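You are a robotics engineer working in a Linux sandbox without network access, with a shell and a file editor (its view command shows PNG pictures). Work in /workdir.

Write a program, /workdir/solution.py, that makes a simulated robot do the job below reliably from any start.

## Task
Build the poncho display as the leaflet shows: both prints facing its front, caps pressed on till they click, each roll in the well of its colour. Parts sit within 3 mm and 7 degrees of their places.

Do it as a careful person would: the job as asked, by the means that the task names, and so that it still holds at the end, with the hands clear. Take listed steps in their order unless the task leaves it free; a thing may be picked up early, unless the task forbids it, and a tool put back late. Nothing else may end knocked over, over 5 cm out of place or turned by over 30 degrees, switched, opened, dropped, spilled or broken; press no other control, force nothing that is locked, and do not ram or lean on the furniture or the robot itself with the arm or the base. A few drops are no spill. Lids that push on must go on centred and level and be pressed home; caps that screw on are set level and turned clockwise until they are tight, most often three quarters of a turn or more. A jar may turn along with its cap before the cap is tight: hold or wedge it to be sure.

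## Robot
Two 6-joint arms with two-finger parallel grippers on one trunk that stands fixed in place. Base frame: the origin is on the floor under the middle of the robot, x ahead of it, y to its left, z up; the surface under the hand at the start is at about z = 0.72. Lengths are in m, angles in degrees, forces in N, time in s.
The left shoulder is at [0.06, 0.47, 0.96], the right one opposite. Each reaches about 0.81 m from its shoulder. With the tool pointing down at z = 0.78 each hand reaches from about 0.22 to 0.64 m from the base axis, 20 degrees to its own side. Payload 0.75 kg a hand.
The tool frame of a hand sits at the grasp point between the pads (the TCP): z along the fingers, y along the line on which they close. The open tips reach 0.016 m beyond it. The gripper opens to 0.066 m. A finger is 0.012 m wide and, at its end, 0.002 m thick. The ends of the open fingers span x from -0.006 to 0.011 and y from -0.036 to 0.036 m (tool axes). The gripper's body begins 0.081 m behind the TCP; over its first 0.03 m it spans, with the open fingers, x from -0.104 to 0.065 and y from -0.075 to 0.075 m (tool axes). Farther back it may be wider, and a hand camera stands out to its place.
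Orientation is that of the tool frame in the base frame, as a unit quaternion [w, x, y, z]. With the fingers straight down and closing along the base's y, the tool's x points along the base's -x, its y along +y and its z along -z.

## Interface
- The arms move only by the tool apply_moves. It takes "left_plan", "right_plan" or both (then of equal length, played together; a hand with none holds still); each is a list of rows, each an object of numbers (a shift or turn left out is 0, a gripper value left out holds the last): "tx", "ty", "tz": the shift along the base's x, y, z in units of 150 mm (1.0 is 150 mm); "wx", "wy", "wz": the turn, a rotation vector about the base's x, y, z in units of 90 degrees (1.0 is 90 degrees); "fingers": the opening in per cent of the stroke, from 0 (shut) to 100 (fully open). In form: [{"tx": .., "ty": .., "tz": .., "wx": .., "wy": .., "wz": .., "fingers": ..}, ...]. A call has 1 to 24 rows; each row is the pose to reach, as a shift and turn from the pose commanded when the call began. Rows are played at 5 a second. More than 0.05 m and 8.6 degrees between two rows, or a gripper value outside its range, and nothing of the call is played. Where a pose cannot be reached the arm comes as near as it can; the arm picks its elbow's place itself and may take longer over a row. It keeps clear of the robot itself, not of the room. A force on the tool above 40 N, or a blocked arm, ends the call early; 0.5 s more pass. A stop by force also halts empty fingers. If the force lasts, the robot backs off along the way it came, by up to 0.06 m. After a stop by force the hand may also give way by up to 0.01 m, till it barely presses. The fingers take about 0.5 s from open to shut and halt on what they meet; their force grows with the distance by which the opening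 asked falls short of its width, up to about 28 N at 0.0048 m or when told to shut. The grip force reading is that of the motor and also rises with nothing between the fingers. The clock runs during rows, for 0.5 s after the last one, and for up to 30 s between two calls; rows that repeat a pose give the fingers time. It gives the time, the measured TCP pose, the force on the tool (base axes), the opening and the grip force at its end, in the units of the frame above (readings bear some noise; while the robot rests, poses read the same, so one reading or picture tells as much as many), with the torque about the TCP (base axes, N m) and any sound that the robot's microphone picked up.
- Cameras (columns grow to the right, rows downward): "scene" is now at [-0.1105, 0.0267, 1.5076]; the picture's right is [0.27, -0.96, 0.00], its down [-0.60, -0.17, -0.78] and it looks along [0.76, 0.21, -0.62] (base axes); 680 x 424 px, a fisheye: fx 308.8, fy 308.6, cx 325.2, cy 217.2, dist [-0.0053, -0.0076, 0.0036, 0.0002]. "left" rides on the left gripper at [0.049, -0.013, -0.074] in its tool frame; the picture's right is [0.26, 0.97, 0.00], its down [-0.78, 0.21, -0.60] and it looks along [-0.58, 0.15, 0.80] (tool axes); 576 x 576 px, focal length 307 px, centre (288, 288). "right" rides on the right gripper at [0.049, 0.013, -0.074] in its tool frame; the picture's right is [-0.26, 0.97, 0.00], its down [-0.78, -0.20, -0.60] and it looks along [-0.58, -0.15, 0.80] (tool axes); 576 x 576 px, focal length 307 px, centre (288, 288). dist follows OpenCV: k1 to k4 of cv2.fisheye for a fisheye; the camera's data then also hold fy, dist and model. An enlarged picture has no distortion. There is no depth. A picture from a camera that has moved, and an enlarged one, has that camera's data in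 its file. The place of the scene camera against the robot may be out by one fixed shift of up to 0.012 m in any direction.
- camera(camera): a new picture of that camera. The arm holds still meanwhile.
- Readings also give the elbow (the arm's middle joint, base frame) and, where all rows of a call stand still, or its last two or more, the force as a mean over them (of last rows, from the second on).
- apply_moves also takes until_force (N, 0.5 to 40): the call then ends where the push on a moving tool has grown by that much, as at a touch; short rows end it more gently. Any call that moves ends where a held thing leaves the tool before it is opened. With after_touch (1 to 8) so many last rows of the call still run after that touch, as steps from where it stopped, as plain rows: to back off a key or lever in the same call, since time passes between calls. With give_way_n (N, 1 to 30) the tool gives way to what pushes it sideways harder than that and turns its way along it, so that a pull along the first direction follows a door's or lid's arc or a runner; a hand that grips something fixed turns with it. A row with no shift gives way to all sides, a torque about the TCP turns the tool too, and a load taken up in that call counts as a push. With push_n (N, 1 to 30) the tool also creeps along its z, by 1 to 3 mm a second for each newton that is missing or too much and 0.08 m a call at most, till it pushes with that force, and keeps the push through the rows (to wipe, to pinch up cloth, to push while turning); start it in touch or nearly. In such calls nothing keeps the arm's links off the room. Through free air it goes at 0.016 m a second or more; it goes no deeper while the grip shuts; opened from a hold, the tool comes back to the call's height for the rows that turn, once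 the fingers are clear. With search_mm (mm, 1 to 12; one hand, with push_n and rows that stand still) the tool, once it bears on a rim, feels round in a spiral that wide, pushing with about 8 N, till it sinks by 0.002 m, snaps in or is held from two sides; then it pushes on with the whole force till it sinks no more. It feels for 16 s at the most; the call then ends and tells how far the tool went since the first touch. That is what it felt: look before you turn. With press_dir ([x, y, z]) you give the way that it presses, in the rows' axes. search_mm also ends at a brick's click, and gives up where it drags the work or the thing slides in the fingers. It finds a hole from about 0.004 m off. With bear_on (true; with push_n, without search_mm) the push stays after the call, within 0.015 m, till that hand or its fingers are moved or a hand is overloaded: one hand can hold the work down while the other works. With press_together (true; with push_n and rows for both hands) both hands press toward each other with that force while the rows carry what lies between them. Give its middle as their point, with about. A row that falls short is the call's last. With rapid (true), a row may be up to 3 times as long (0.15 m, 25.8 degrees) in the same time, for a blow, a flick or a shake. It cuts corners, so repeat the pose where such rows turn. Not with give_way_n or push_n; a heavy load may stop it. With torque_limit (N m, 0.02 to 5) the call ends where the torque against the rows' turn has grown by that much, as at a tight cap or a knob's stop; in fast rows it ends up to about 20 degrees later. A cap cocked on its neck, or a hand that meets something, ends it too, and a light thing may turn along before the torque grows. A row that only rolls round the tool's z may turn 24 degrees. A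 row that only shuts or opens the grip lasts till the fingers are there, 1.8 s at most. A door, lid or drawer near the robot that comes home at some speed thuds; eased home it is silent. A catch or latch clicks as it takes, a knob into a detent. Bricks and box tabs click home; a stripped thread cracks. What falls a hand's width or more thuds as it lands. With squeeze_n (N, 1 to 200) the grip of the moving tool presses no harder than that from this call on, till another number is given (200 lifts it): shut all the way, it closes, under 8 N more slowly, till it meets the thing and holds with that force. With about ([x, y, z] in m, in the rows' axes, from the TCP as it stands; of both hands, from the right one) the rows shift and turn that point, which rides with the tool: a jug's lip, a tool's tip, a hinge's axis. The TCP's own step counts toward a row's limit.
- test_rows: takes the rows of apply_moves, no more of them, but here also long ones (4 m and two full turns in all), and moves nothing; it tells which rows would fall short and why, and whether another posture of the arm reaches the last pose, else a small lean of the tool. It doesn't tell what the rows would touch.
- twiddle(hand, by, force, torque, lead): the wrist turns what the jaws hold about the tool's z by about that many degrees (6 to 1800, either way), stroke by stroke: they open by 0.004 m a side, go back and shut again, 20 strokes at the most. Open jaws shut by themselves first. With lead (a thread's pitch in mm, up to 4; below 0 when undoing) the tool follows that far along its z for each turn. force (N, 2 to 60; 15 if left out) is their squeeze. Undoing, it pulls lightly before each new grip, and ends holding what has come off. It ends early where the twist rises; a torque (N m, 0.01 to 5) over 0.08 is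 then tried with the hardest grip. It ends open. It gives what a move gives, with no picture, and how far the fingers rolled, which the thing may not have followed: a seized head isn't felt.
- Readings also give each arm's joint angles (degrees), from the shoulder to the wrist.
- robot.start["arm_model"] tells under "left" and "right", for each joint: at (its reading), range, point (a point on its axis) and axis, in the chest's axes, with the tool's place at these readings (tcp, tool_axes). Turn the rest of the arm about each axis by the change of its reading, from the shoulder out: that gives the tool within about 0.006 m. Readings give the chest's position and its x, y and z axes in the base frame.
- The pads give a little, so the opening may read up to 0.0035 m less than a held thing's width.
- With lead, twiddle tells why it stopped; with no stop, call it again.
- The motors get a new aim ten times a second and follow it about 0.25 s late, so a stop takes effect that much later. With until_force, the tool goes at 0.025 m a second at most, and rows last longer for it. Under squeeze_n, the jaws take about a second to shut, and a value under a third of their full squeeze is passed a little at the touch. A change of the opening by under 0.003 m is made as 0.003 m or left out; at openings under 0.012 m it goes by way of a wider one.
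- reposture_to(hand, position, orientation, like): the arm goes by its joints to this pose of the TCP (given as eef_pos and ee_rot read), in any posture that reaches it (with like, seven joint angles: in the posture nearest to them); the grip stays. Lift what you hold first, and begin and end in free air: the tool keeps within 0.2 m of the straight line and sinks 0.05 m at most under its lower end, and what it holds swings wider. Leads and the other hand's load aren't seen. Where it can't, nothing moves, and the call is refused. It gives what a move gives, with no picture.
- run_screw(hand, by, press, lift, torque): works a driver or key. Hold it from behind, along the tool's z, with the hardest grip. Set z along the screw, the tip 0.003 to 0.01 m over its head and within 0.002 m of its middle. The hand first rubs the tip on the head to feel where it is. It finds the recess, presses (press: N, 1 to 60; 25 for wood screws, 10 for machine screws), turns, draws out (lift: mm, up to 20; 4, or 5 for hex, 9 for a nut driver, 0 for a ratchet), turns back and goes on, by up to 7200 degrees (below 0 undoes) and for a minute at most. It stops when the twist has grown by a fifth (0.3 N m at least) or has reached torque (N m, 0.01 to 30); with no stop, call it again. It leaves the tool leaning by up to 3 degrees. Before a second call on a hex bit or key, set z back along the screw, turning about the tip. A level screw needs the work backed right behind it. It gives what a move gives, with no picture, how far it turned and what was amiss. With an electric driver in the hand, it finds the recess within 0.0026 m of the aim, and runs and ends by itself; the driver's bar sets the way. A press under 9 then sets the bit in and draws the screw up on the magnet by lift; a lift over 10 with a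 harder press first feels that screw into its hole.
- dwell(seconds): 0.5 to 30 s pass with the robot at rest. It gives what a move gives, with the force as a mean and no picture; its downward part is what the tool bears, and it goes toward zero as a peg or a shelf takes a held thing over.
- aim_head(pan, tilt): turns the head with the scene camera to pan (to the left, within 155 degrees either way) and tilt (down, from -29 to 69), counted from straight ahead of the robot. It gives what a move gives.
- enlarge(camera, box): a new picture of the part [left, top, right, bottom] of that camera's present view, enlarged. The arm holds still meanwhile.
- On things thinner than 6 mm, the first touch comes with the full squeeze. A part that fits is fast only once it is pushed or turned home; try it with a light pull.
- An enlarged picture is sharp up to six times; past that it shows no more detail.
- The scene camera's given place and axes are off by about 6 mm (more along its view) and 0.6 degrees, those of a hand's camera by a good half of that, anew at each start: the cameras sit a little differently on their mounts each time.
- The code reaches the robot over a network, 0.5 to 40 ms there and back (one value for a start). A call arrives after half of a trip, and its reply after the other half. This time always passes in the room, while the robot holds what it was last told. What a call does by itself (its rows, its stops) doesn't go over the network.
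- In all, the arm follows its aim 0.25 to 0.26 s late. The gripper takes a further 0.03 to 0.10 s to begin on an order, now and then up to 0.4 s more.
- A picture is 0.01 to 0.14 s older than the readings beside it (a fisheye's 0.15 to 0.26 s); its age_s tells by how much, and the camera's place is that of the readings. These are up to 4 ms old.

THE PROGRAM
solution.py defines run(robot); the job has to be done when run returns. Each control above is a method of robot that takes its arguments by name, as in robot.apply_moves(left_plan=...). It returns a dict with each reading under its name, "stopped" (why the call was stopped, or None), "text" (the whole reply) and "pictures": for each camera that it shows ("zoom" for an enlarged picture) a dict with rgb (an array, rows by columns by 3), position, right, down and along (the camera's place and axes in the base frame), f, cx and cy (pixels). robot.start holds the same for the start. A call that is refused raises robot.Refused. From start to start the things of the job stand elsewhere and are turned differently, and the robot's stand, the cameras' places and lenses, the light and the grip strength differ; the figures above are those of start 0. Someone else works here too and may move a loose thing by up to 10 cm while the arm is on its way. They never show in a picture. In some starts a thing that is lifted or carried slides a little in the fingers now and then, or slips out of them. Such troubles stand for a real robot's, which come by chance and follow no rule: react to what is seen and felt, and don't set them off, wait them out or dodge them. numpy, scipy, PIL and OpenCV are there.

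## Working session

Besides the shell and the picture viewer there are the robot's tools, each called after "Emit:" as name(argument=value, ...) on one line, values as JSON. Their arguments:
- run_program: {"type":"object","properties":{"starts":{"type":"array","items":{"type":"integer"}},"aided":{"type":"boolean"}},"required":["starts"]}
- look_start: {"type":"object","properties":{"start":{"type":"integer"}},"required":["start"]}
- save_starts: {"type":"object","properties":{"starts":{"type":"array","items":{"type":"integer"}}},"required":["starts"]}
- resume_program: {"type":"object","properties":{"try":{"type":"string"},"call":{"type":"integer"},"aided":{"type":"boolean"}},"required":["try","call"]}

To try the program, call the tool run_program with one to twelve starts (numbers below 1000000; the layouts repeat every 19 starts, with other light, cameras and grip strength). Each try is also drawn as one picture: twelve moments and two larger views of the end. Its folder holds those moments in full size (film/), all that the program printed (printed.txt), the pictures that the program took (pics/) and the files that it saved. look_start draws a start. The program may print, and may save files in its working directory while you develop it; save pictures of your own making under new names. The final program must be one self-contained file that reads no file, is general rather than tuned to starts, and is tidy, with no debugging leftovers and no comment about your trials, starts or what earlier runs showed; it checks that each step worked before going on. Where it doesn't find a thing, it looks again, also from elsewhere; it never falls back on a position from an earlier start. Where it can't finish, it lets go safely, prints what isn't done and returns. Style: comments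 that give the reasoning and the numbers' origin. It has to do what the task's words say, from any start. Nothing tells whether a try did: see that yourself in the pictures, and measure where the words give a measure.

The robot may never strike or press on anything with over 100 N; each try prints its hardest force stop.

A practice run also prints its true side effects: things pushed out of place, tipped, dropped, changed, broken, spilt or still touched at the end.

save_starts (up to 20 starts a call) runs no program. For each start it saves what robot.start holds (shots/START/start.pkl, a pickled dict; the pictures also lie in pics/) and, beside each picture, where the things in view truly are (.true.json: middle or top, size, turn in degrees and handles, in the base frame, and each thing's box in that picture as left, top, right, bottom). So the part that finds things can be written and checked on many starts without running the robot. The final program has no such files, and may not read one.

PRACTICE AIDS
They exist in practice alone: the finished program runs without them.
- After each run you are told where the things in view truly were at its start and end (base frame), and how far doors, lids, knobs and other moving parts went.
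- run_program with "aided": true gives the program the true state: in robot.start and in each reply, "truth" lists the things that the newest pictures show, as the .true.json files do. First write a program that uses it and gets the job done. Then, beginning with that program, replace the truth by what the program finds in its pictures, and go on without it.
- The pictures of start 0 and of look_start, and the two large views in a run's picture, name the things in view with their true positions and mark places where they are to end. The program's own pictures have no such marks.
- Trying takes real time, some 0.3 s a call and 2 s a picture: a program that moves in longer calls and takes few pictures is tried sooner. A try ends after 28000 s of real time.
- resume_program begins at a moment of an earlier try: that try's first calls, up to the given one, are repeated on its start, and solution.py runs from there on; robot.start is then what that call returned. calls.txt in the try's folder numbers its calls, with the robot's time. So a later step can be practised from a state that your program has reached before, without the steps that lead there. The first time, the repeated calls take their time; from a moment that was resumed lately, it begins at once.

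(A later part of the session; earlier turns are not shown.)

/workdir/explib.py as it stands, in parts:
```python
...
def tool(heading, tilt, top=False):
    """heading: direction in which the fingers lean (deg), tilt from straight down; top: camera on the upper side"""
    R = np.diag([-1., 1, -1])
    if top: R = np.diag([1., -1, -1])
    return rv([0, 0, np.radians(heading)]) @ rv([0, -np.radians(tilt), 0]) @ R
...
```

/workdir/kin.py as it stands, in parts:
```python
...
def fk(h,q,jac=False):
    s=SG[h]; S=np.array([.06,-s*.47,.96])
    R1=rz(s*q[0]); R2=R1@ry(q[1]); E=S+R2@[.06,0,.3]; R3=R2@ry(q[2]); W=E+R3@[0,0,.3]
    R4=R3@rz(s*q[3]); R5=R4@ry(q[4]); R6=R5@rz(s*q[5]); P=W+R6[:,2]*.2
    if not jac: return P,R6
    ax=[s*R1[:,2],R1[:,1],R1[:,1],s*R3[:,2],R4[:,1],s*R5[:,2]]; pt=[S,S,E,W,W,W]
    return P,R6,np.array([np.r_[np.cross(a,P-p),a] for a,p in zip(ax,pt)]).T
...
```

```bash
mkdir -p /workdir/src && cd /workdir/src && cat > a_geometry.py <<'E'
"""Builds the poncho display in the leaflet's order: posts, sign, caps, strip, rolls.

The arms are soft and their readings are degrees off, while the fits have half a millimetre of
play. So one Kalman filter holds the errors of the arms and cameras together with the poses of
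all parts, and is fed by matching the parts' edges in the pictures. A planner picks hand and
grip for each part, and sets a part down for a new grip where no single grip will do.

Lengths are in metres. Poses are 4 x 4 matrices; a small change of pose is a twist, a shift
followed by a rotation vector. Angles are in radians, but for the turn_* helpers and leans.
"""
import itertools
from dataclasses import dataclass, field

import cv2
import numpy as np
from scipy.sparse.csgraph import dijkstra
from scipy.spatial import ConvexHull
from scipy.spatial.transform import Rotation

MM = 0.001
DEG = np.pi / 180


class Trouble(Exception):
    """A step did not work out; the text says what was seen or felt."""


# ---------------------------------------------------------------------------------- poses

def spin(vector):
    vector = np.asarray(vector, float)
    return Rotation.from_rotvec(vector.reshape(-1, 3)).as_matrix().reshape(vector.shape + (3,))


def pose(rotation, place):
    rotation, place = np.asarray(rotation, float), np.asarray(place, float)
    result = np.zeros(np.broadcast_shapes(rotation.shape[:-2], place.shape[:-1]) + (4, 4))
    result[..., :3, :3], result[..., :3, 3], result[..., 3, 3] = rotation, place, 1
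    return result


def shift(x=0.0, y=0.0, z=0.0):
    return pose(np.eye(3), np.stack(np.broadcast_arrays(x, y, z), -1))


def turn(axis, degrees):
    return pose(spin(np.multiply.outer(np.radians(degrees), axis)), np.zeros(3))


def turn_x(degrees):
    return turn((1, 0, 0), degrees)


def turn_y(degrees):
    return turn((0, 1, 0), degrees)


def turn_z(degrees):
    return turn((0, 0, 1), degrees)


def inverse(frame):
    back = np.swapaxes(frame[..., :3, :3], -1, -2)
    return pose(back, -(back @ frame[..., :3, 3:])[..., 0])


def carry(frame, points):
    """The points, given in a frame (or in each of a stack of frames), in that frame's parent."""
    return points @ np.swapaxes(frame[..., :3, :3], -1, -2) + frame[..., None, :3, 3]


def twist(change):
    return pose(spin(change[..., 3:]), change[..., :3])


def untwist(frame):
    turns = Rotation.from_matrix(frame[..., :3, :3].reshape(-1, 3, 3)).as_rotvec()
    return np.concatenate([frame[..., :3, 3], turns.reshape(frame.shape[:-2] + (3,))], -1)


def adjoint(frame):
    """Takes a twist given in a frame to that frame's parent."""
    rotation, result = frame[:3, :3], np.zeros((6, 6))
    result[:3, :3] = result[3:, 3:] = rotation
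    result[:3, 3:] = np.cross(frame[:3, 3], rotation.T).T
    return result


def apart(first, second):
    """Distance and angle between two poses."""
    change = untwist(inverse(first) @ second)
    return np.linalg.norm(change[..., :3], axis=-1), np.linalg.norm(change[..., 3:], axis=-1)


def between(first, second, shares):
    """Poses on the straight way from one pose to another."""
    return first @ twist(np.multiply.outer(shares, untwist(inverse(first) @ second)))


def yaw_of(frame):
    return np.degrees(np.arctan2(frame[1, 0], frame[0, 0]))


def tilt_of(frame):
    return np.degrees(np.arccos(np.clip(frame[2, 2], -1, 1)))


def wrapped(degrees, period=360):
    return (degrees + period / 2) % period - period / 2


def unit(vectors):
    return vectors / (np.linalg.norm(vectors, axis=-1, keepdims=True) + 1e-12)


def spread(shifts, turns):
    """Covariance of a pose from standard deviations in millimetres and degrees."""
    return np.diag(np.r_[np.ones(3) * shifts * MM, np.ones(3) * turns * DEG] ** 2)


# --------------------------------------------------------------------------------- solids

@dataclass
class Solid:
    """A convex body, for telling what hides what and what would touch what."""
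    corners: np.ndarray
    planes: np.ndarray

    @classmethod
    def around(cls, points):
        points = np.array(points, float)
        hull = ConvexHull(points)
        return cls(points[hull.vertices], np.unique(hull.equations.round(6), axis=0))

    def at(self, frame):
        return Solid(carry(frame, self.corners), self.planes @ inverse(frame))

    def gap(self, points):
        """Distance of points from the body; near its edges a little less than the truth."""
        return (self.planes[:, :3] @ points.T + self.planes[:, 3:]).max(0)

    def hides(self, eye, points, grown):
        """Which of the points the body, grown by a margin, hides from an eye."""
        start = self.planes[:, :3] @ eye + self.planes[:, 3] - grown
        rate = self.planes[:, :3] @ (points - eye).T
        share = -start[:, None] / np.where(np.abs(rate) < 1e-12, 1e-12, rate)
        enters = np.where(rate < 0, share, 0).max(0)
        leaves = np.where(rate < 0, 1, share).min(0)
        return np.maximum(enters, 0) < np.minimum(leaves, 1)

    def skin(self, step):
        """Points on the surface, about a step apart, with all corners among them."""
        points = []
        for a, b, c in self.corners[ConvexHull(self.corners).simplices]:
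            count = int(max(np.linalg.norm([a - b, b - c, c - a], axis=1)) / step * 2) + 1
            points += [a + (b - a) * i / count + (c - a) * j / count
                       for i in range(count + 1) for j in range(count + 1 - i)]
        points = np.array(points)
        on_faces = (np.abs(self.planes[:, :3] @ points.T + self.planes[:, 3:]) < 1e-5).sum(0)
        points = np.vstack([self.corners, points[np.argsort(-on_faces, kind='stable')]])
        kept, free = [], np.ones(len(points), bool)
        for index, point in enumerate(points):
            if free[index] or index < len(self.corners):
                kept.append(point)
                free &= np.linalg.norm(points - point, axis=1) > 0.8 * step
        return np.array(kept)


def block(xs, ys, zs):
    return Solid.around(list(itertools.product(xs, ys, zs)))


def round_solid(outline, sides=12):
    """A body of revolution about z from (radius, height) pairs."""
    angles = np.arange(sides) * 2 * np.pi / sides
    return Solid.around([(r * np.cos(a), r * np.sin(a), z) for r, z in outline for a in angles])


def both(value):
    return -value, value


# ------------------------------------------------------------------------------- the arms

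# Link lengths and joint ranges as robot.start["arm_model"] gives them; its third joint is fixed.
SIDE = {'left': 1, 'right': -1}
UPPER_ARM = np.array([0.05955, 0.0, 0.3])
FOREARM, HAND = 0.3, 0.19974
LOWEST = np.radians([-175, -104, 2, -175, 0, -175])
HIGHEST = np.radians([175, 70, 178, 175, 126, 175])


def shoulder(hand):
    return np.array([0.06, 0.47 * SIDE[hand], 0.96])


def links(hand, joints):
    """The frame after each of the six joints; the last one is the tool's."""
    q, sign = np.degrees(np.moveaxis(joints, -1, 0)), -SIDE[hand]
    steps = [shift(*shoulder(hand)) @ turn_z(sign * q[0]), turn_y(q[1]),
             shift(*UPPER_ARM) @ turn_y(q[2]), turn_z(sign * q[3]),
             shift(z=FOREARM) @ turn_y(q[4]), turn_z(sign * q[5]) @ shift(z=HAND)]
    return list(itertools.accumulate(steps, np.matmul))


def tool_at(hand, joints):
    return links(hand, joints)[-1]


def jacobian(hand, joints):
    """The twist of the tool, in the base frame, for a turn of each joint."""
    frames, sign = links(hand, joints), -SIDE[hand]
    axes = [sign * f[:3, 2] if k in (0, 3, 5) else f[:3, 1] for k, f in enumerate(frames)]
    return np.array([np.r_[np.cross(f[:3, 3], axis), axis] for f, axis in zip(frames, axes)]).T


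def joints_for(hand, tool):
    """The joints for a tool pose (elbow up, wrist bent forward) and the shoulder-to-wrist span."""
    wrist = tool[..., :3, 3] - HAND * tool[..., :3, 2] - shoulder(hand)
    span, upper = np.linalg.norm(wrist, axis=-1), np.linalg.norm(UPPER_ARM)
    crank = np.arctan2(UPPER_ARM[0], UPPER_ARM[2])
    bend = np.arccos(np.clip((span ** 2 - upper ** 2 - FOREARM ** 2) / (2 * upper * FOREARM), -1, 1))
    swing = np.arctan2(wrist[..., 1], wrist[..., 0])
    lift = (np.arctan2(np.hypot(wrist[..., 0], wrist[..., 1]), wrist[..., 2]) - crank
            - np.arctan2(FOREARM * np.sin(bend), upper + FOREARM * np.cos(bend)))
    rest = inverse(turn_z(swing / DEG) @ turn_y((lift + bend + crank) / DEG)) @ tool
    sign = -SIDE[hand]
    return np.stack([sign * swing, lift, bend + crank,
                     sign * np.arctan2(rest[..., 1, 2], rest[..., 0, 2]),
                     np.arccos(np.clip(rest[..., 2, 2], -1, 1)),
                     sign * np.arctan2(rest[..., 2, 1], -rest[..., 2, 0])], -1), span


def attitude(heading, lean, rolled=False):
    """The tool leaning from straight down toward a heading, its jaws level.

    The hand camera is on the lower side, or on the upper one if the tool is rolled over."""
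    return turn_z(heading) @ turn_y(180 - np.asarray(lean)) @ turn_z(180 * np.asarray(rolled))


# The gripper in the tool frame: the task's figures, and the rest as the scene camera shows it.
STROKE, TIP = 0.066, 0.016
FINGER = Solid.around([(x, y, z) for xs, thick, z in (((-0.006, 0.011), 0.003, TIP),
                                                      ((-0.020, 0.030), 0.033, -0.055),
                                                      ((-0.020, 0.030), 0.036, -0.081))
                       for x in xs for y in (0, thick)])
MIRROR = np.diag([1.0, -1.0, 1.0, 1.0])
HOUSING = [
    Solid.around([(x, y, z) for z in (-0.081, -0.105) for wide, long in ((0.02, 0.075), (0.032, 0.04))
                  for x in both(wide) for y in both(long)]),
    block((0.030, 0.068), both(0.026), (-0.066, -0.100)),
    block((-0.104, -0.030), both(0.023), (-0.081, -0.135)),
    block(both(0.035), both(0.04), (-0.105, -0.23)),
]
UPPER_SOLID = block((-0.035, 0.095), both(0.04), (-0.03, 0.33))
FORE_SOLID = block(both(0.032), both(0.036), (0.0, 0.31))
# The robot's own platform, and the turrets that the arms stand on.
TRUNK = [block((-0.4, 0.184), both(0.62), (0.5, 0.833))] + [
    block((-0.04, 0.15), (0.37 * side, 0.57 * side), (0.8, 1.0)) for side in SIDE.values()]


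def fingers(opening):
    return [FINGER.at(side @ shift(y=opening / 2)) for side in (np.eye(4), MIRROR)]
E
cat > b_shapes.py <<'E'


# ------------------------------------------------------------------------------ the parts

# All sizes are measured on the parts. The board's top is the floor that everything stands on.
BOARD_TOP, TABLE_TOP, PLINTH_HIGH = 0.729, 0.720, 0.040
# In the plinth's frame: origin in the middle of its top, x along it, the front toward -y.
SOCKETS = [(x, 0.050, -0.020) for x in both(0.140)]
WELLS = [(0.05 * k - 0.125, -0.012, -0.022) for k in range(6)]
SLOT = (0.0, -0.058, -0.012)
# In a post's frame: origin in the middle of its foot, the groove toward +x.
POST_HIGH, GROOVE_FLOOR, PEG_X, PEG_HIGH = 0.160, 0.020, -0.004, 0.007

# Hue, its tolerance, and the ranges of saturation and brightness with the board's grey as 1.
COLOURS = {
    'grey': (0, 400, (-1, 0.17), (0.62, 1.45)),
    'teal': (174, 16, (0.28, 0.75), (0.25, 2.0)),
    'cream': (0, 400, (-1, 0.26), (1.05, 9)),
    'wood': (37, 14, (0.15, 0.52), (0.8, 9)),
    'ochre': (39, 6, (0.5, 0.92), (0.25, 1.9)),
    'red': (0, 13, (0.45, 2), (0.5, 9)),
    'orange': (26, 8, (0.5, 2), (0.7, 9)),
    'yellow': (51, 8, (0.45, 2), (0.8, 9)),
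    'green': (127, 22, (0.35, 2), (0.4, 9)),
    'blue': (220, 16, (0.4, 2), (0.4, 9)),
    'purple': (272, 22, (0.35, 2), (0.4, 9)),
}
ROLL_COLOURS = ['red', 'orange', 'yellow', 'green', 'blue', 'purple']


def line(*corners, step=0.003):
    """Samples along a chain of straight edges, as rows of point and direction."""
    rows = []
    for start, end in itertools.pairwise(np.array(corners, float)):
        length = np.linalg.norm(end - start)
        count = max(2, int(length / step))
        # The last millimetres are left out: at a corner the next edge blurs this one.
        shares = 0.5 + ((np.arange(count) + 0.5) / count - 0.5) * max(0.5, 1 - 0.003 / length)
        rows.append(np.c_[start + np.outer(shares, end - start), np.tile(unit(end - start), (count, 1))])
    return np.vstack(rows)


def rectangle(x, y, z, long, wide, step=0.003):
    return line(*[(x + a * long / 2, y + b * wide / 2, z)
                  for a, b in ((-1, -1), (1, -1), (1, 1), (-1, 1), (-1, -1))], step=step)


def box_edges(long, wide, low, high, step=0.003):
    return np.vstack([rectangle(0, 0, z, long, wide, step) for z in (low, high)] + [
        line((x, y, low), (x, y, high), step=step) for x in both(long / 2) for y in both(wide / 2)])


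def circle(x, y, z, radius, count=36):
    a = np.arange(count) * 2 * np.pi / count
    return np.c_[x + radius * np.cos(a), y + radius * np.sin(a), 0 * a + z, -np.sin(a), np.cos(a), 0 * a]


def lattice(xs, ys, zs):
    return np.array(list(itertools.product(xs, ys, zs)), float)


@dataclass(eq=False)
class Shape:
    """One kind of part, with its origin in the middle of its foot and z up."""
    solids: list
    creases: np.ndarray             # sharp edges
    coloured: np.ndarray            # points that show the part's colour from any side
    outline: tuple = ()             # (radius, height) along a round part's wall
    width: float = 0.0              # between the jaws
    opening: float = 0.0            # of the jaws on the way to and from it
    high: float = 0.0
    stand: list = field(default_factory=list)   # what holds it on the board

    def edges(self, eye):
        """The creases, and the contour that a round wall shows to an eye in the part's frame."""
        if not self.outline:
            return self.creases
        wall = line(*[(r, 0, z) for r, z in self.outline], step=0.002)
        r, z, out, up = wall[:, 0], wall[:, 2], wall[:, 5], -wall[:, 3]
        cosine = (r - up * (eye[2] - z) / np.maximum(out, 1e-6)) / max(np.hypot(*eye[:2]), 1e-6)
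        rows = [self.creases]
        for side in (-1, 1):
            a = np.arctan2(eye[1], eye[0]) + side * np.arccos(np.clip(cosine, -1, 1))
            points = np.c_[r * np.cos(a), r * np.sin(a), z]
            normals = np.c_[out * np.cos(a), out * np.sin(a), up]
            rows.append(np.c_[points, unit(np.cross(normals, points - eye))][np.abs(cosine) < 0.97])
        return np.vstack(rows)


def plate(long, high, feet, colour_heights):
    """A 5 mm plate along x with its print toward -y, between two pairs of blocks."""
    return Shape([block(both(long / 2), both(0.0025), (0, high))], box_edges(long, 0.005, 0, high),
                 lattice(np.linspace(-0.45, 0.45, 13) * long, [0], colour_heights),
                 width=0.005, opening=0.026, high=high,
                 stand=[block((x - 0.009, x + 0.009), both(0.02), (0, 0.018)) for x in both(feet)])


def post_edges():
    half, lip, flare, back = 0.011, 0.0031, 0.0062, 0.003
    rows = [rectangle(0, 0, 0, 0.022, 0.022), circle(PEG_X, 0, POST_HIGH + PEG_HIGH, 0.0028, 10),
            line(*[(x, y, POST_HIGH) for x, y in ((half, flare), (half, half), (-half, half), (-half, -half),
                                                  (half, -half), (half, -flare))], step=0.002),
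            line((back, -flare, POST_HIGH), (back, flare, POST_HIGH), step=0.002)]
    rows += [line((x, y, 0), (x, y, POST_HIGH), step=0.005) for x in both(half) for y in both(half)]
    for side in (-1, 1):
        rows += [line((half, side * lip, GROOVE_FLOOR), (half, side * lip, POST_HIGH - 0.008), step=0.005),
                 line((half, side * lip, POST_HIGH - 0.008), (half, side * flare, POST_HIGH),
                      (back, side * flare, POST_HIGH), step=0.002)]
    return np.vstack(rows)


BOARD = Shape([block(both(0.42), both(0.17), (-0.009, 0))], rectangle(0, 0, 0, 0.84, 0.34, 0.008),
              lattice(np.linspace(-0.4, 0.4, 11), np.linspace(-0.15, 0.15, 5), [0]))
PLINTH = Shape(
    [block(both(0.165), both(0.072), (-0.034, 0))],
    np.vstack([box_edges(0.330, 0.144, -0.034, 0, 0.006), rectangle(*SLOT[:2], 0, 0.202, 0.006, 0.005)]
              + [circle(x, y, 0, 0.0246, 28) for x, y, _ in WELLS]
              + [rectangle(x, y, 0, 0.023, 0.023, 0.002) for x, y, _ in SOCKETS]),
    lattice(np.linspace(-0.155, 0.155, 12), (-0.045, 0.025, 0.067), [0]))
SIGN = plate(0.272, 0.136, 0.085, (0.025, 0.045, 0.128))
STRIP = plate(0.200, 0.040, 0.070, (0.010, 0.031))
POST = Shape([block(both(0.011), both(0.011), (0, POST_HIGH)),
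              round_solid([(0.004, POST_HIGH), (0.003, POST_HIGH + PEG_HIGH)], 8).at(shift(PEG_X))],
             post_edges(), lattice(both(0.007), both(0.007), np.linspace(0.03, 0.155, 8)),
             width=0.022, opening=0.046, high=POST_HIGH + PEG_HIGH,
             stand=[block(both(0.019), both(0.019), (0, 0.018))])
CAP = Shape([round_solid([(0.015, 0), (0.015, 0.012)]), round_solid([(0.011, 0.012), (0.001, 0.034)], 8)],
            np.vstack([circle(0, 0, 0, 0.015), circle(0, 0, 0.012, 0.015)]),
            np.vstack([circle(0, 0, 0.006, 0.011, 10)[:, :3], lattice([0], [0], (0.008, 0.015, 0.022))]),
            outline=((0.015, 0), (0.015, 0.012), (0.007, 0.022), (0.002, 0.031)),
            width=0.030, opening=0.054, high=0.034)
ROLL = Shape([round_solid([(0.019, 0), (0.019, 0.091), (0.016, 0.095)])],
             np.vstack([circle(0, 0, z, 0.019) for z in (0.0, 0.035, 0.065)] + [circle(0, 0, 0.094, 0.0175)]),
             np.vstack([circle(0, 0, z, 0.012, 8)[:, :3] for z in (0.012, 0.085, 0.092)]),
             outline=((0.019, 0), (0.019, 0.091)), width=0.038, opening=0.058, high=0.095,
             stand=[round_solid([(0.026, 0), (0.026, 0.010)])])
E
cat > c_vision.py <<'E'


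# ------------------------------------------------------------------------------- pictures

class View:
    """A pinhole picture from one camera, which stood at a frame of the filter."""

    def __init__(self, picture, eye):
        self.eye, self.rgb, self.focal = eye, picture['rgb'], picture['f']
        self.centre = np.array([picture['cx'], picture['cy']]) - 0.5
        self.size = np.array(self.rgb.shape[1::-1])
        self.smooth = cv2.GaussianBlur(self.rgb.astype(np.float32), (0, 0), 0.8)
        self.grey = None
        self._grain = {}

    def pixels(self, points):
        return points[..., :2] / np.maximum(points[..., 2:], 0.005) * self.focal + self.centre

    def shows(self, points):
        pixels = self.pixels(points)
        return (points[..., 2] > 0.02) & (pixels > 3).all(-1) & (pixels < self.size - 4).all(-1)

    def read(self, image, pixels):
        """The values of an image of this size at some pixels; 0 outside it."""
        inside = ((pixels >= 0) & (pixels < self.size - 1)).all(-1)
        x, y = np.moveaxis(np.where(inside[..., None], pixels + 0.5, 0).astype(int), -1, 0)
        return image[y, x] * inside.reshape(inside.shape + (1,) * (image.ndim - 2))

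    def trace(self, relative, edges):
        """Edge samples as pixels, their normals there, and the pixels' rate with the part's twist."""
        rotation, points = relative[:3, :3], carry(relative, edges[:, :3])
        lens = np.zeros((len(edges), 2, 3))
        lens[:, 0, 0] = lens[:, 1, 1] = 1
        lens[:, :, 2] = -points[:, :2] / points[:, 2:]
        lens = lens * (self.focal / points[:, 2, None, None]) @ rotation
        along = unit((lens @ edges[:, 3:, None])[..., 0])
        rates = np.concatenate([lens, np.cross(edges[:, None, :3], lens)], -1)
        return self.pixels(points), np.c_[along[:, 1], -along[:, 0]], rates

    def grain(self, blur):
        """The direction of edges at each pixel, as a doubled angle, with a length up to 1."""
        if blur not in self._grain:
            dx, dy = (cv2.Sobel(self.smooth, -1, *order) / 8 for order in ((1, 0), (0, 1)))
            field_ = np.dstack([(dx * dx - dy * dy).sum(2), 2 * (dx * dy).sum(2)])
            # Faint edges count as much as strong ones once they stand out of the noise.
            length = np.linalg.norm(field_, axis=2, keepdims=True)
            self._grain[blur] = cv2.GaussianBlur(field_ / (length + 4 + 6 * np.median(length)), (0, 0), blur)
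        return self._grain[blur]

    def balance(self, pixels):
        """Takes the board's grey from the dull ones among pixels that should show the board."""
        values = self.read(self.smooth, pixels)
        values = values[values.max(1) > 15]
        dull = values[values.min(1) > 0.62 * values.max(1)]
        self.grey = np.median(dull, 0) if len(dull) > 20 else np.full(3, np.median(self.smooth))

    def tones(self):
        """Hue, saturation and brightness with the board's grey as white."""
        return cv2.cvtColor((self.smooth / self.grey).astype(np.float32), cv2.COLOR_RGB2HSV)

    def likeness(self, colour):
        """From 0 to 1 at each pixel: how well it has that colour."""
        hue, tolerance, saturations, brightnesses = COLOURS[colour]
        h, s, v = np.moveaxis(self.tones(), -1, 0)
        margins = [(tolerance - np.abs(wrapped(h - hue))) / (0.5 * tolerance),
                   (s - saturations[0]) / 0.08, (saturations[1] - s) / 0.08,
                   (v - brightnesses[0]) / 0.15, (brightnesses[1] - v) / 0.15]
        return np.clip(0.5 + np.min(margins, 0), 0, 1)

    def edge_near(self, pixels, normals, reach):
        """For each sample, how far along its normal the picture has an edge, and whether it has."""
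        steps = np.arange(-reach - 2, reach + 2.01, 0.5)
        along = np.c_[-normals[:, 1], normals[:, 0]]
        lanes = []
        for side in (-2.0, 0.0, 2.0):
            at = (pixels + side * along)[:, None] + steps[:, None] * normals[:, None]
            lanes.append(cv2.remap(self.smooth, at.astype(np.float32), None, cv2.INTER_LINEAR,
                                   borderMode=cv2.BORDER_REPLICATE))
        profile = np.mean(lanes, 0)
        across = np.linalg.norm(profile[:, 4:] - profile[:, :-4], axis=2)
        aslant = np.linalg.norm(lanes[2] - lanes[0], axis=2)[:, 3:-3] / 2
        before, here, after, steps = across[:, :-2], across[:, 1:-1], across[:, 2:], steps[3:-3]
        # An edge is a step of 5 levels or more that runs within some 25 degrees of the model's.
        peak = (here >= before) & (here > after) & (here > 5) & (aslant < 0.45 * here)
        merit = peak * np.minimum(here, 25) * np.exp(-0.5 * (steps / (0.6 * reach)) ** 2)
        best = np.arange(len(pixels)), merit.argmax(1)
        bend = np.minimum(before[best] - 2 * here[best] + after[best], -1e-6)
        return steps[best[1]] + np.clip(0.25 * (before[best] - after[best]) / bend, -1, 1), merit[best] > 0


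def doubled(normals):
    return np.stack([normals[..., 0] ** 2 - normals[..., 1] ** 2, 2 * normals[..., 0] * normals[..., 1]], -1)


def visible_edges(view, shape, relative, covers=()):
    """The edge samples that are in the picture and not behind anything.

    relative is the part's pose in the camera's frame; covers are (solid, margin) in that frame."""
    eye = inverse(relative)[:3, 3]
    edges = shape.edges(eye)
    edges = edges[view.shows(carry(relative, edges[:, :3]))]
    for solid in shape.solids:
        edges = edges[~solid.hides(eye, edges[:, :3], -0.2 * MM)]
    for solid, margin in covers:
        edges = edges[~solid.hides(np.zeros(3), carry(relative, edges[:, :3]), margin)]
    return edges


@dataclass
class Match:
    """How a shape fits a picture."""
    relative: np.ndarray            # its pose in the camera's frame
    count: int                      # edge samples that should be seen
    share: float                    # of those, the share found
    information: np.ndarray = None  # what the edges tell about a twist from that pose
    pull: np.ndarray = None
    merit: float = -np.inf


def first_guesses(view, edges, relative, doubt, count=4):
    """Twists within the doubt at which the edges fall on edges of the picture.

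    Every shift in the picture is tried, for a few values of what else the doubt allows."""
    edges = edges[::len(edges) // 160 + 1]
    pixels, normals, rates = view.trace(relative, edges)
    mean = rates.mean(0)
    sway = mean @ doubt @ mean.T + np.eye(2)
    reach = int(min(3.2 * np.sqrt(np.linalg.eigvalsh(sway)[-1]), 130)) + 1
    gain = doubt @ mean.T @ np.linalg.inv(sway)
    sizes, axes = np.linalg.eigh(doubt - gain @ mean @ doubt)
    rest = axes * np.sqrt(np.maximum(sizes, 0))
    _, sizes, axes = np.linalg.svd((normals[:, None] @ rates)[:, 0] @ rest / np.sqrt(len(edges)), full_matrices=False)
    if reach <= 4 and sizes[0] < 1.3:
        return [np.zeros(6)]
    stride = 1 + reach // 50
    steps = [min(int(2.5 * size / (2 + stride) + 0.4), most) for size, most in zip(sizes, (4, 2, 1))]
    grain = np.pad(view.grain(0.6 + 0.7 * stride), ((reach, reach), (reach, reach), (0, 0)))
    offsets = np.arange(-reach, reach + 1, stride)
    moves = np.stack(np.meshgrid(offsets, offsets), -1)
    unlikely = (moves @ np.linalg.inv(sway) * moves).sum(-1)
    peaks = []
    for values in itertools.product(*[np.arange(-n, n + 1) * 2.5 / (n + 0.5) for n in steps]):
        change = rest @ axes[:3].T @ values
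        pixels, normals, _ = view.trace(relative @ twist(change), edges)
        total = np.zeros(moves.shape, np.float32)
        for (x, y), direction in zip(np.clip(pixels + 0.5, 0, view.size - 1).astype(int), doubled(normals)):
            total += grain[y:y + 2 * reach + 1:stride, x:x + 2 * reach + 1:stride] * direction.astype(np.float32)
        score = (total.sum(-1) / len(edges) - 0.006 * (unlikely + np.dot(values, values))).astype(np.float32)
        tops = np.argwhere(score == cv2.dilate(score, np.ones((5, 5))))
        peaks += [(score[y, x], change + gain @ moves[y, x])
                  for y, x in tops[np.argsort(-score[tuple(tops.T)])[:count]]]
    guesses = []
    for _, change in sorted(peaks, key=lambda peak: -peak[0]):
        if len(guesses) < count and all(np.abs(rates @ (change - other)).mean() > 2.5 for other in guesses):
            guesses.append(change)
    return guesses


def refine(view, shape, expected, doubt, change, covers):
    """Draws the shape's edges onto the picture's, from a first guess of its twist."""
    relative, prior = expected @ twist(change), np.linalg.inv(doubt)
    for reach in (7, 5, 3, 2):
        if reach in (7, 3):
            edges = visible_edges(view, shape, relative, covers)
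        if len(edges) < 12:
            return Match(expected, len(edges), 0.0)
        pixels, normals, rates = view.trace(relative, edges)
        miss, found = view.edge_near(pixels, normals, reach)
        rates = (normals[:, None] @ rates)[:, 0]
        # The shapes are true to about 0.15 mm. Neighbouring samples share that error, so a
        # whole part counts as no more than 24 independent ones.
        noise = np.hypot(0.3, 0.15 * MM * view.focal / carry(relative, edges[:, :3])[:, 2])
        weight = found / noise ** 2 / max(1, found.sum() / 24)
        offset, step = untwist(inverse(expected) @ relative), np.zeros(6)
        for _ in range(3):
            robust = weight / (1 + ((miss - rates @ step) / np.maximum(reach / 4, noise)) ** 2)
            information = rates.T @ (rates * robust[:, None])
            step = np.linalg.solve(information + prior, rates.T @ (robust * miss) - prior @ offset)
        relative, miss = relative @ twist(step), miss - rates @ step
    share = np.mean(found * np.exp(-0.5 * (miss / (0.6 + noise)) ** 2))
    offset = untwist(inverse(expected) @ relative)
    return Match(relative, len(edges), share, information, rates.T @ (robust * miss),
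                 share - 0.004 * offset @ prior @ offset)


def match(view, shape, expected, doubt, covers=()):
    """The best fit of a shape near its expected pose in the camera's frame."""
    edges = visible_edges(view, shape, expected, covers)
    if len(edges) < 12:
        return Match(expected, len(edges), 0.0)
    return max((refine(view, shape, expected, doubt, change, covers)
                for change in first_guesses(view, edges, expected, doubt)), key=lambda found: found.merit)


def candidates(view, shape, likeness, rests, count):
    """Searches the whole table for a shape, by its colour and edges, in each of the ways to rest.

    Gives the likeliest poses in the base frame, the best first."""
    camera = inverse(view.eye.world())
    size = np.ptp(shape.solids[0].corners, axis=0)
    step = float(np.clip(min(size[:2]) / 20, 0.003, 0.010))
    grain = view.grain(2.0 if step < 0.005 else 4.0)
    places = lattice(np.arange(0.2, 0.76, step), np.arange(-0.6, 0.6, step), [0])
    tiles = np.floor(places[:, :2] / 0.15) @ (100, 1)
    moves, found = places @ camera[:3, :3].T, []
    for rest in rests:
        coloured = carry(camera @ rest, shape.coloured)
        probes = coloured[::len(coloured) // 5 + 1]
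        hopeful = np.flatnonzero(view.read(likeness, view.pixels(moves[:, None] + probes)).mean(1) > 0.4)
        for tile in np.unique(tiles[hopeful]):
            chosen = hopeful[tiles[hopeful] == tile]
            middle = chosen[len(chosen) // 2]
            relative = camera @ shift(*places[middle]) @ rest
            edges = visible_edges(view, shape, relative)
            if len(edges) < 12:
                continue
            edges = edges[::len(edges) // 90 + 1]
            points = (moves[chosen] - moves[middle])[:, None] + carry(relative, edges[:, :3])
            score = ((view.read(grain, view.pixels(points)) * doubled(view.trace(relative, edges)[1])).sum(-1).mean(1)
                     + 0.4 * view.read(likeness, view.pixels(moves[chosen, None] + coloured)).mean(1))
            found += [(score[k], shift(*places[chosen[k]]) @ rest) for k in np.argsort(-score)[:30:3]]
    best, middle = [], shape.coloured.mean(0)[None]
    for _, frame in sorted(found, key=lambda entry: -entry[0])[:300]:
        if len(best) < count and all(np.linalg.norm(carry(frame, middle) - carry(other, middle)) > 0.015
                                     for other in best):
            best.append(frame)
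    return best
E
cat > d_belief.py <<'E'


# ----------------------------------------------------------------------------- the filter

class Belief:
    """The joint covariance of all frames; each frame keeps its own best estimate."""

    def __init__(self):
        self.frames, self.covariance = [], np.zeros((0, 0))

    def join(self, frame, doubt):
        frame.slot = slice(6 * len(self.frames), 6 * len(self.frames) + 6)
        self.frames.append(frame)
        self.covariance = np.pad(self.covariance, (0, 6))
        self.loosen(frame, doubt)

    def loosen(self, frame, doubt, kept=1.0):
        """Adds doubt to a frame, of whose old error a share is kept."""
        self.covariance[frame.slot] *= kept
        self.covariance[:, frame.slot] *= kept
        self.covariance[frame.slot, frame.slot] += doubt

    def rates(self, frame, origin=None):
        """How a frame's pose against another changes with the state, as a twist in its own axes."""
        result = np.zeros((6, len(self.covariance)))
        for link, sign in ((frame, 1), (origin, -1)):
            while link is not None:
                result[:, link.slot] += sign * link.rates()
                link = link.parent
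        return adjoint(inverse(frame.world())) @ result

    def doubt(self, frame, origin=None):
        rates = self.rates(frame, origin)
        return rates @ self.covariance @ rates.T

    def fuse(self, frame, origin, found):
        """Takes in a match of a frame's shape in a picture from the camera at origin."""
        rates = self.rates(frame, origin)
        doubt = rates @ self.covariance @ rates.T + spread(0.05, 0.02)
        offset = untwist(inverse(frame.world()) @ origin.world() @ found.relative)
        after = np.linalg.inv(np.linalg.inv(doubt) + found.information)
        gain = self.covariance @ rates.T @ np.linalg.inv(doubt)
        change = gain @ after @ (found.pull + found.information @ offset)
        self.covariance -= gain @ (doubt - after) @ gain.T
        self.covariance = (self.covariance + self.covariance.T) / 2
        for each in self.frames:
            each.correct(change[each.slot], self)


class Frame:
    """An estimated pose against a parent frame, or against the base."""

    def __init__(self, belief, local, doubt, parent=None):
        self.local, self.parent = local, parent
        belief.join(self, doubt)

    def world(self):
        return self.local if self.parent is None else self.parent.world() @ self.local

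    def rates(self):
        return adjoint(self.world())

    def correct(self, change, belief):
        self.local = self.local @ twist(change)


class Joints:
    """An arm's readings and the constant offsets by which its joints truly differ from them."""
    parent = None

    def __init__(self, belief, hand):
        self.hand, self.reading, self.offset = hand, np.zeros(6), np.zeros(6)
        # The task says that a hand lies some millimetres and up to 6 degrees off: the degrees
        # have to be in the wrist, as the long links would make centimetres of them.
        belief.join(self, np.diag(np.radians([1.0, 1.0, 1.5, 3.5, 3.5, 3.5]) ** 2))

    def true(self):
        return self.reading + self.offset

    def world(self):
        return tool_at(self.hand, self.true())

    def rates(self):
        return jacobian(self.hand, self.true())

    def correct(self, change, belief):
        self.offset = self.offset + change
        # A linear step leaves an error of the order of its square.
        belief.loosen(self, np.eye(6) * (0.5 * change @ change) ** 2)


class Part(Frame):
    """A thing of the job. Its parent is the tool that holds it, the plinth it sits in, or none."""

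    def __init__(self, belief, name, shape, colour):
        super().__init__(belief, np.eye(4), spread(1, 1))
        self.name, self.shape, self.colour = name, shape, colour
        self.known = False

    def solids(self):
        frame = self.world()
        return [solid.at(frame) for solid in self.shape.solids]

    def corners(self):
        return np.vstack([solid.corners for solid in self.solids()])

    def put(self, belief, frame, doubt, parent=None):
        """Starts the estimate anew from a pose in the base frame."""
        self.parent, self.known = parent, True
        self.local = frame if parent is None else inverse(parent.world()) @ frame
        belief.loosen(self, doubt, kept=0.0)
E
cd /workdir; python3 - <<'E'
src=''.join(open('src/'+f).read() for f in ['a_geometry.py','b_shapes.py','c_vision.py','d_belief.py'])
import time; t=time.time(); exec(src); print(time.time()-t)
import kin
q=np.radians([50,10,80,30,70,-20])
for h in SIDE:
    T=tool_at(h,q); print(np.abs(T[:3,3]-kin.fk(h,q)[0]).max(),np.abs(T[:3,:3]-kin.fk(h,q)[1]).max(), np.abs(joints_for(h,T)[0]-q).max())
    J=jacobian(h,q); d=np.array([1,2,3,-1,2,1])*1e-6; print(np.abs(untwist(tool_at(h,q+d)@inverse(T))-J@d).max())
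print(attitude(0,0).round(2)); print(attitude(0,30).round(2))
print([len(s.skin(.012)) for s in [FINGER]+HOUSING],[len(s.creases) for s in (BOARD,PLINTH,SIGN,STRIP,POST,CAP,ROLL)])
E
```

```text
1.2506227493286133
0.00048612657245275526 4.440892098500626e-16 4.440892098500626e-16
3.2087162082329796e-11
0.00048612657245275526 4.440892098500626e-16 4.440892098500626e-16
3.2087162082329796e-11
[[-1.  0.  0.  0.]
 [ 0.  1.  0.  0.]
 [-0.  0. -1.  0.]
 [ 0.  0.  0.  1.]]
[[-0.87  0.    0.5   0.  ]
 [ 0.    1.    0.    0.  ]
 [-0.5   0.   -0.87  0.  ]
 [ 0.    0.    0.    1.  ]]
[106, 200, 70, 156, 401] [294, 672, 548, 324, 277, 72, 144]
```

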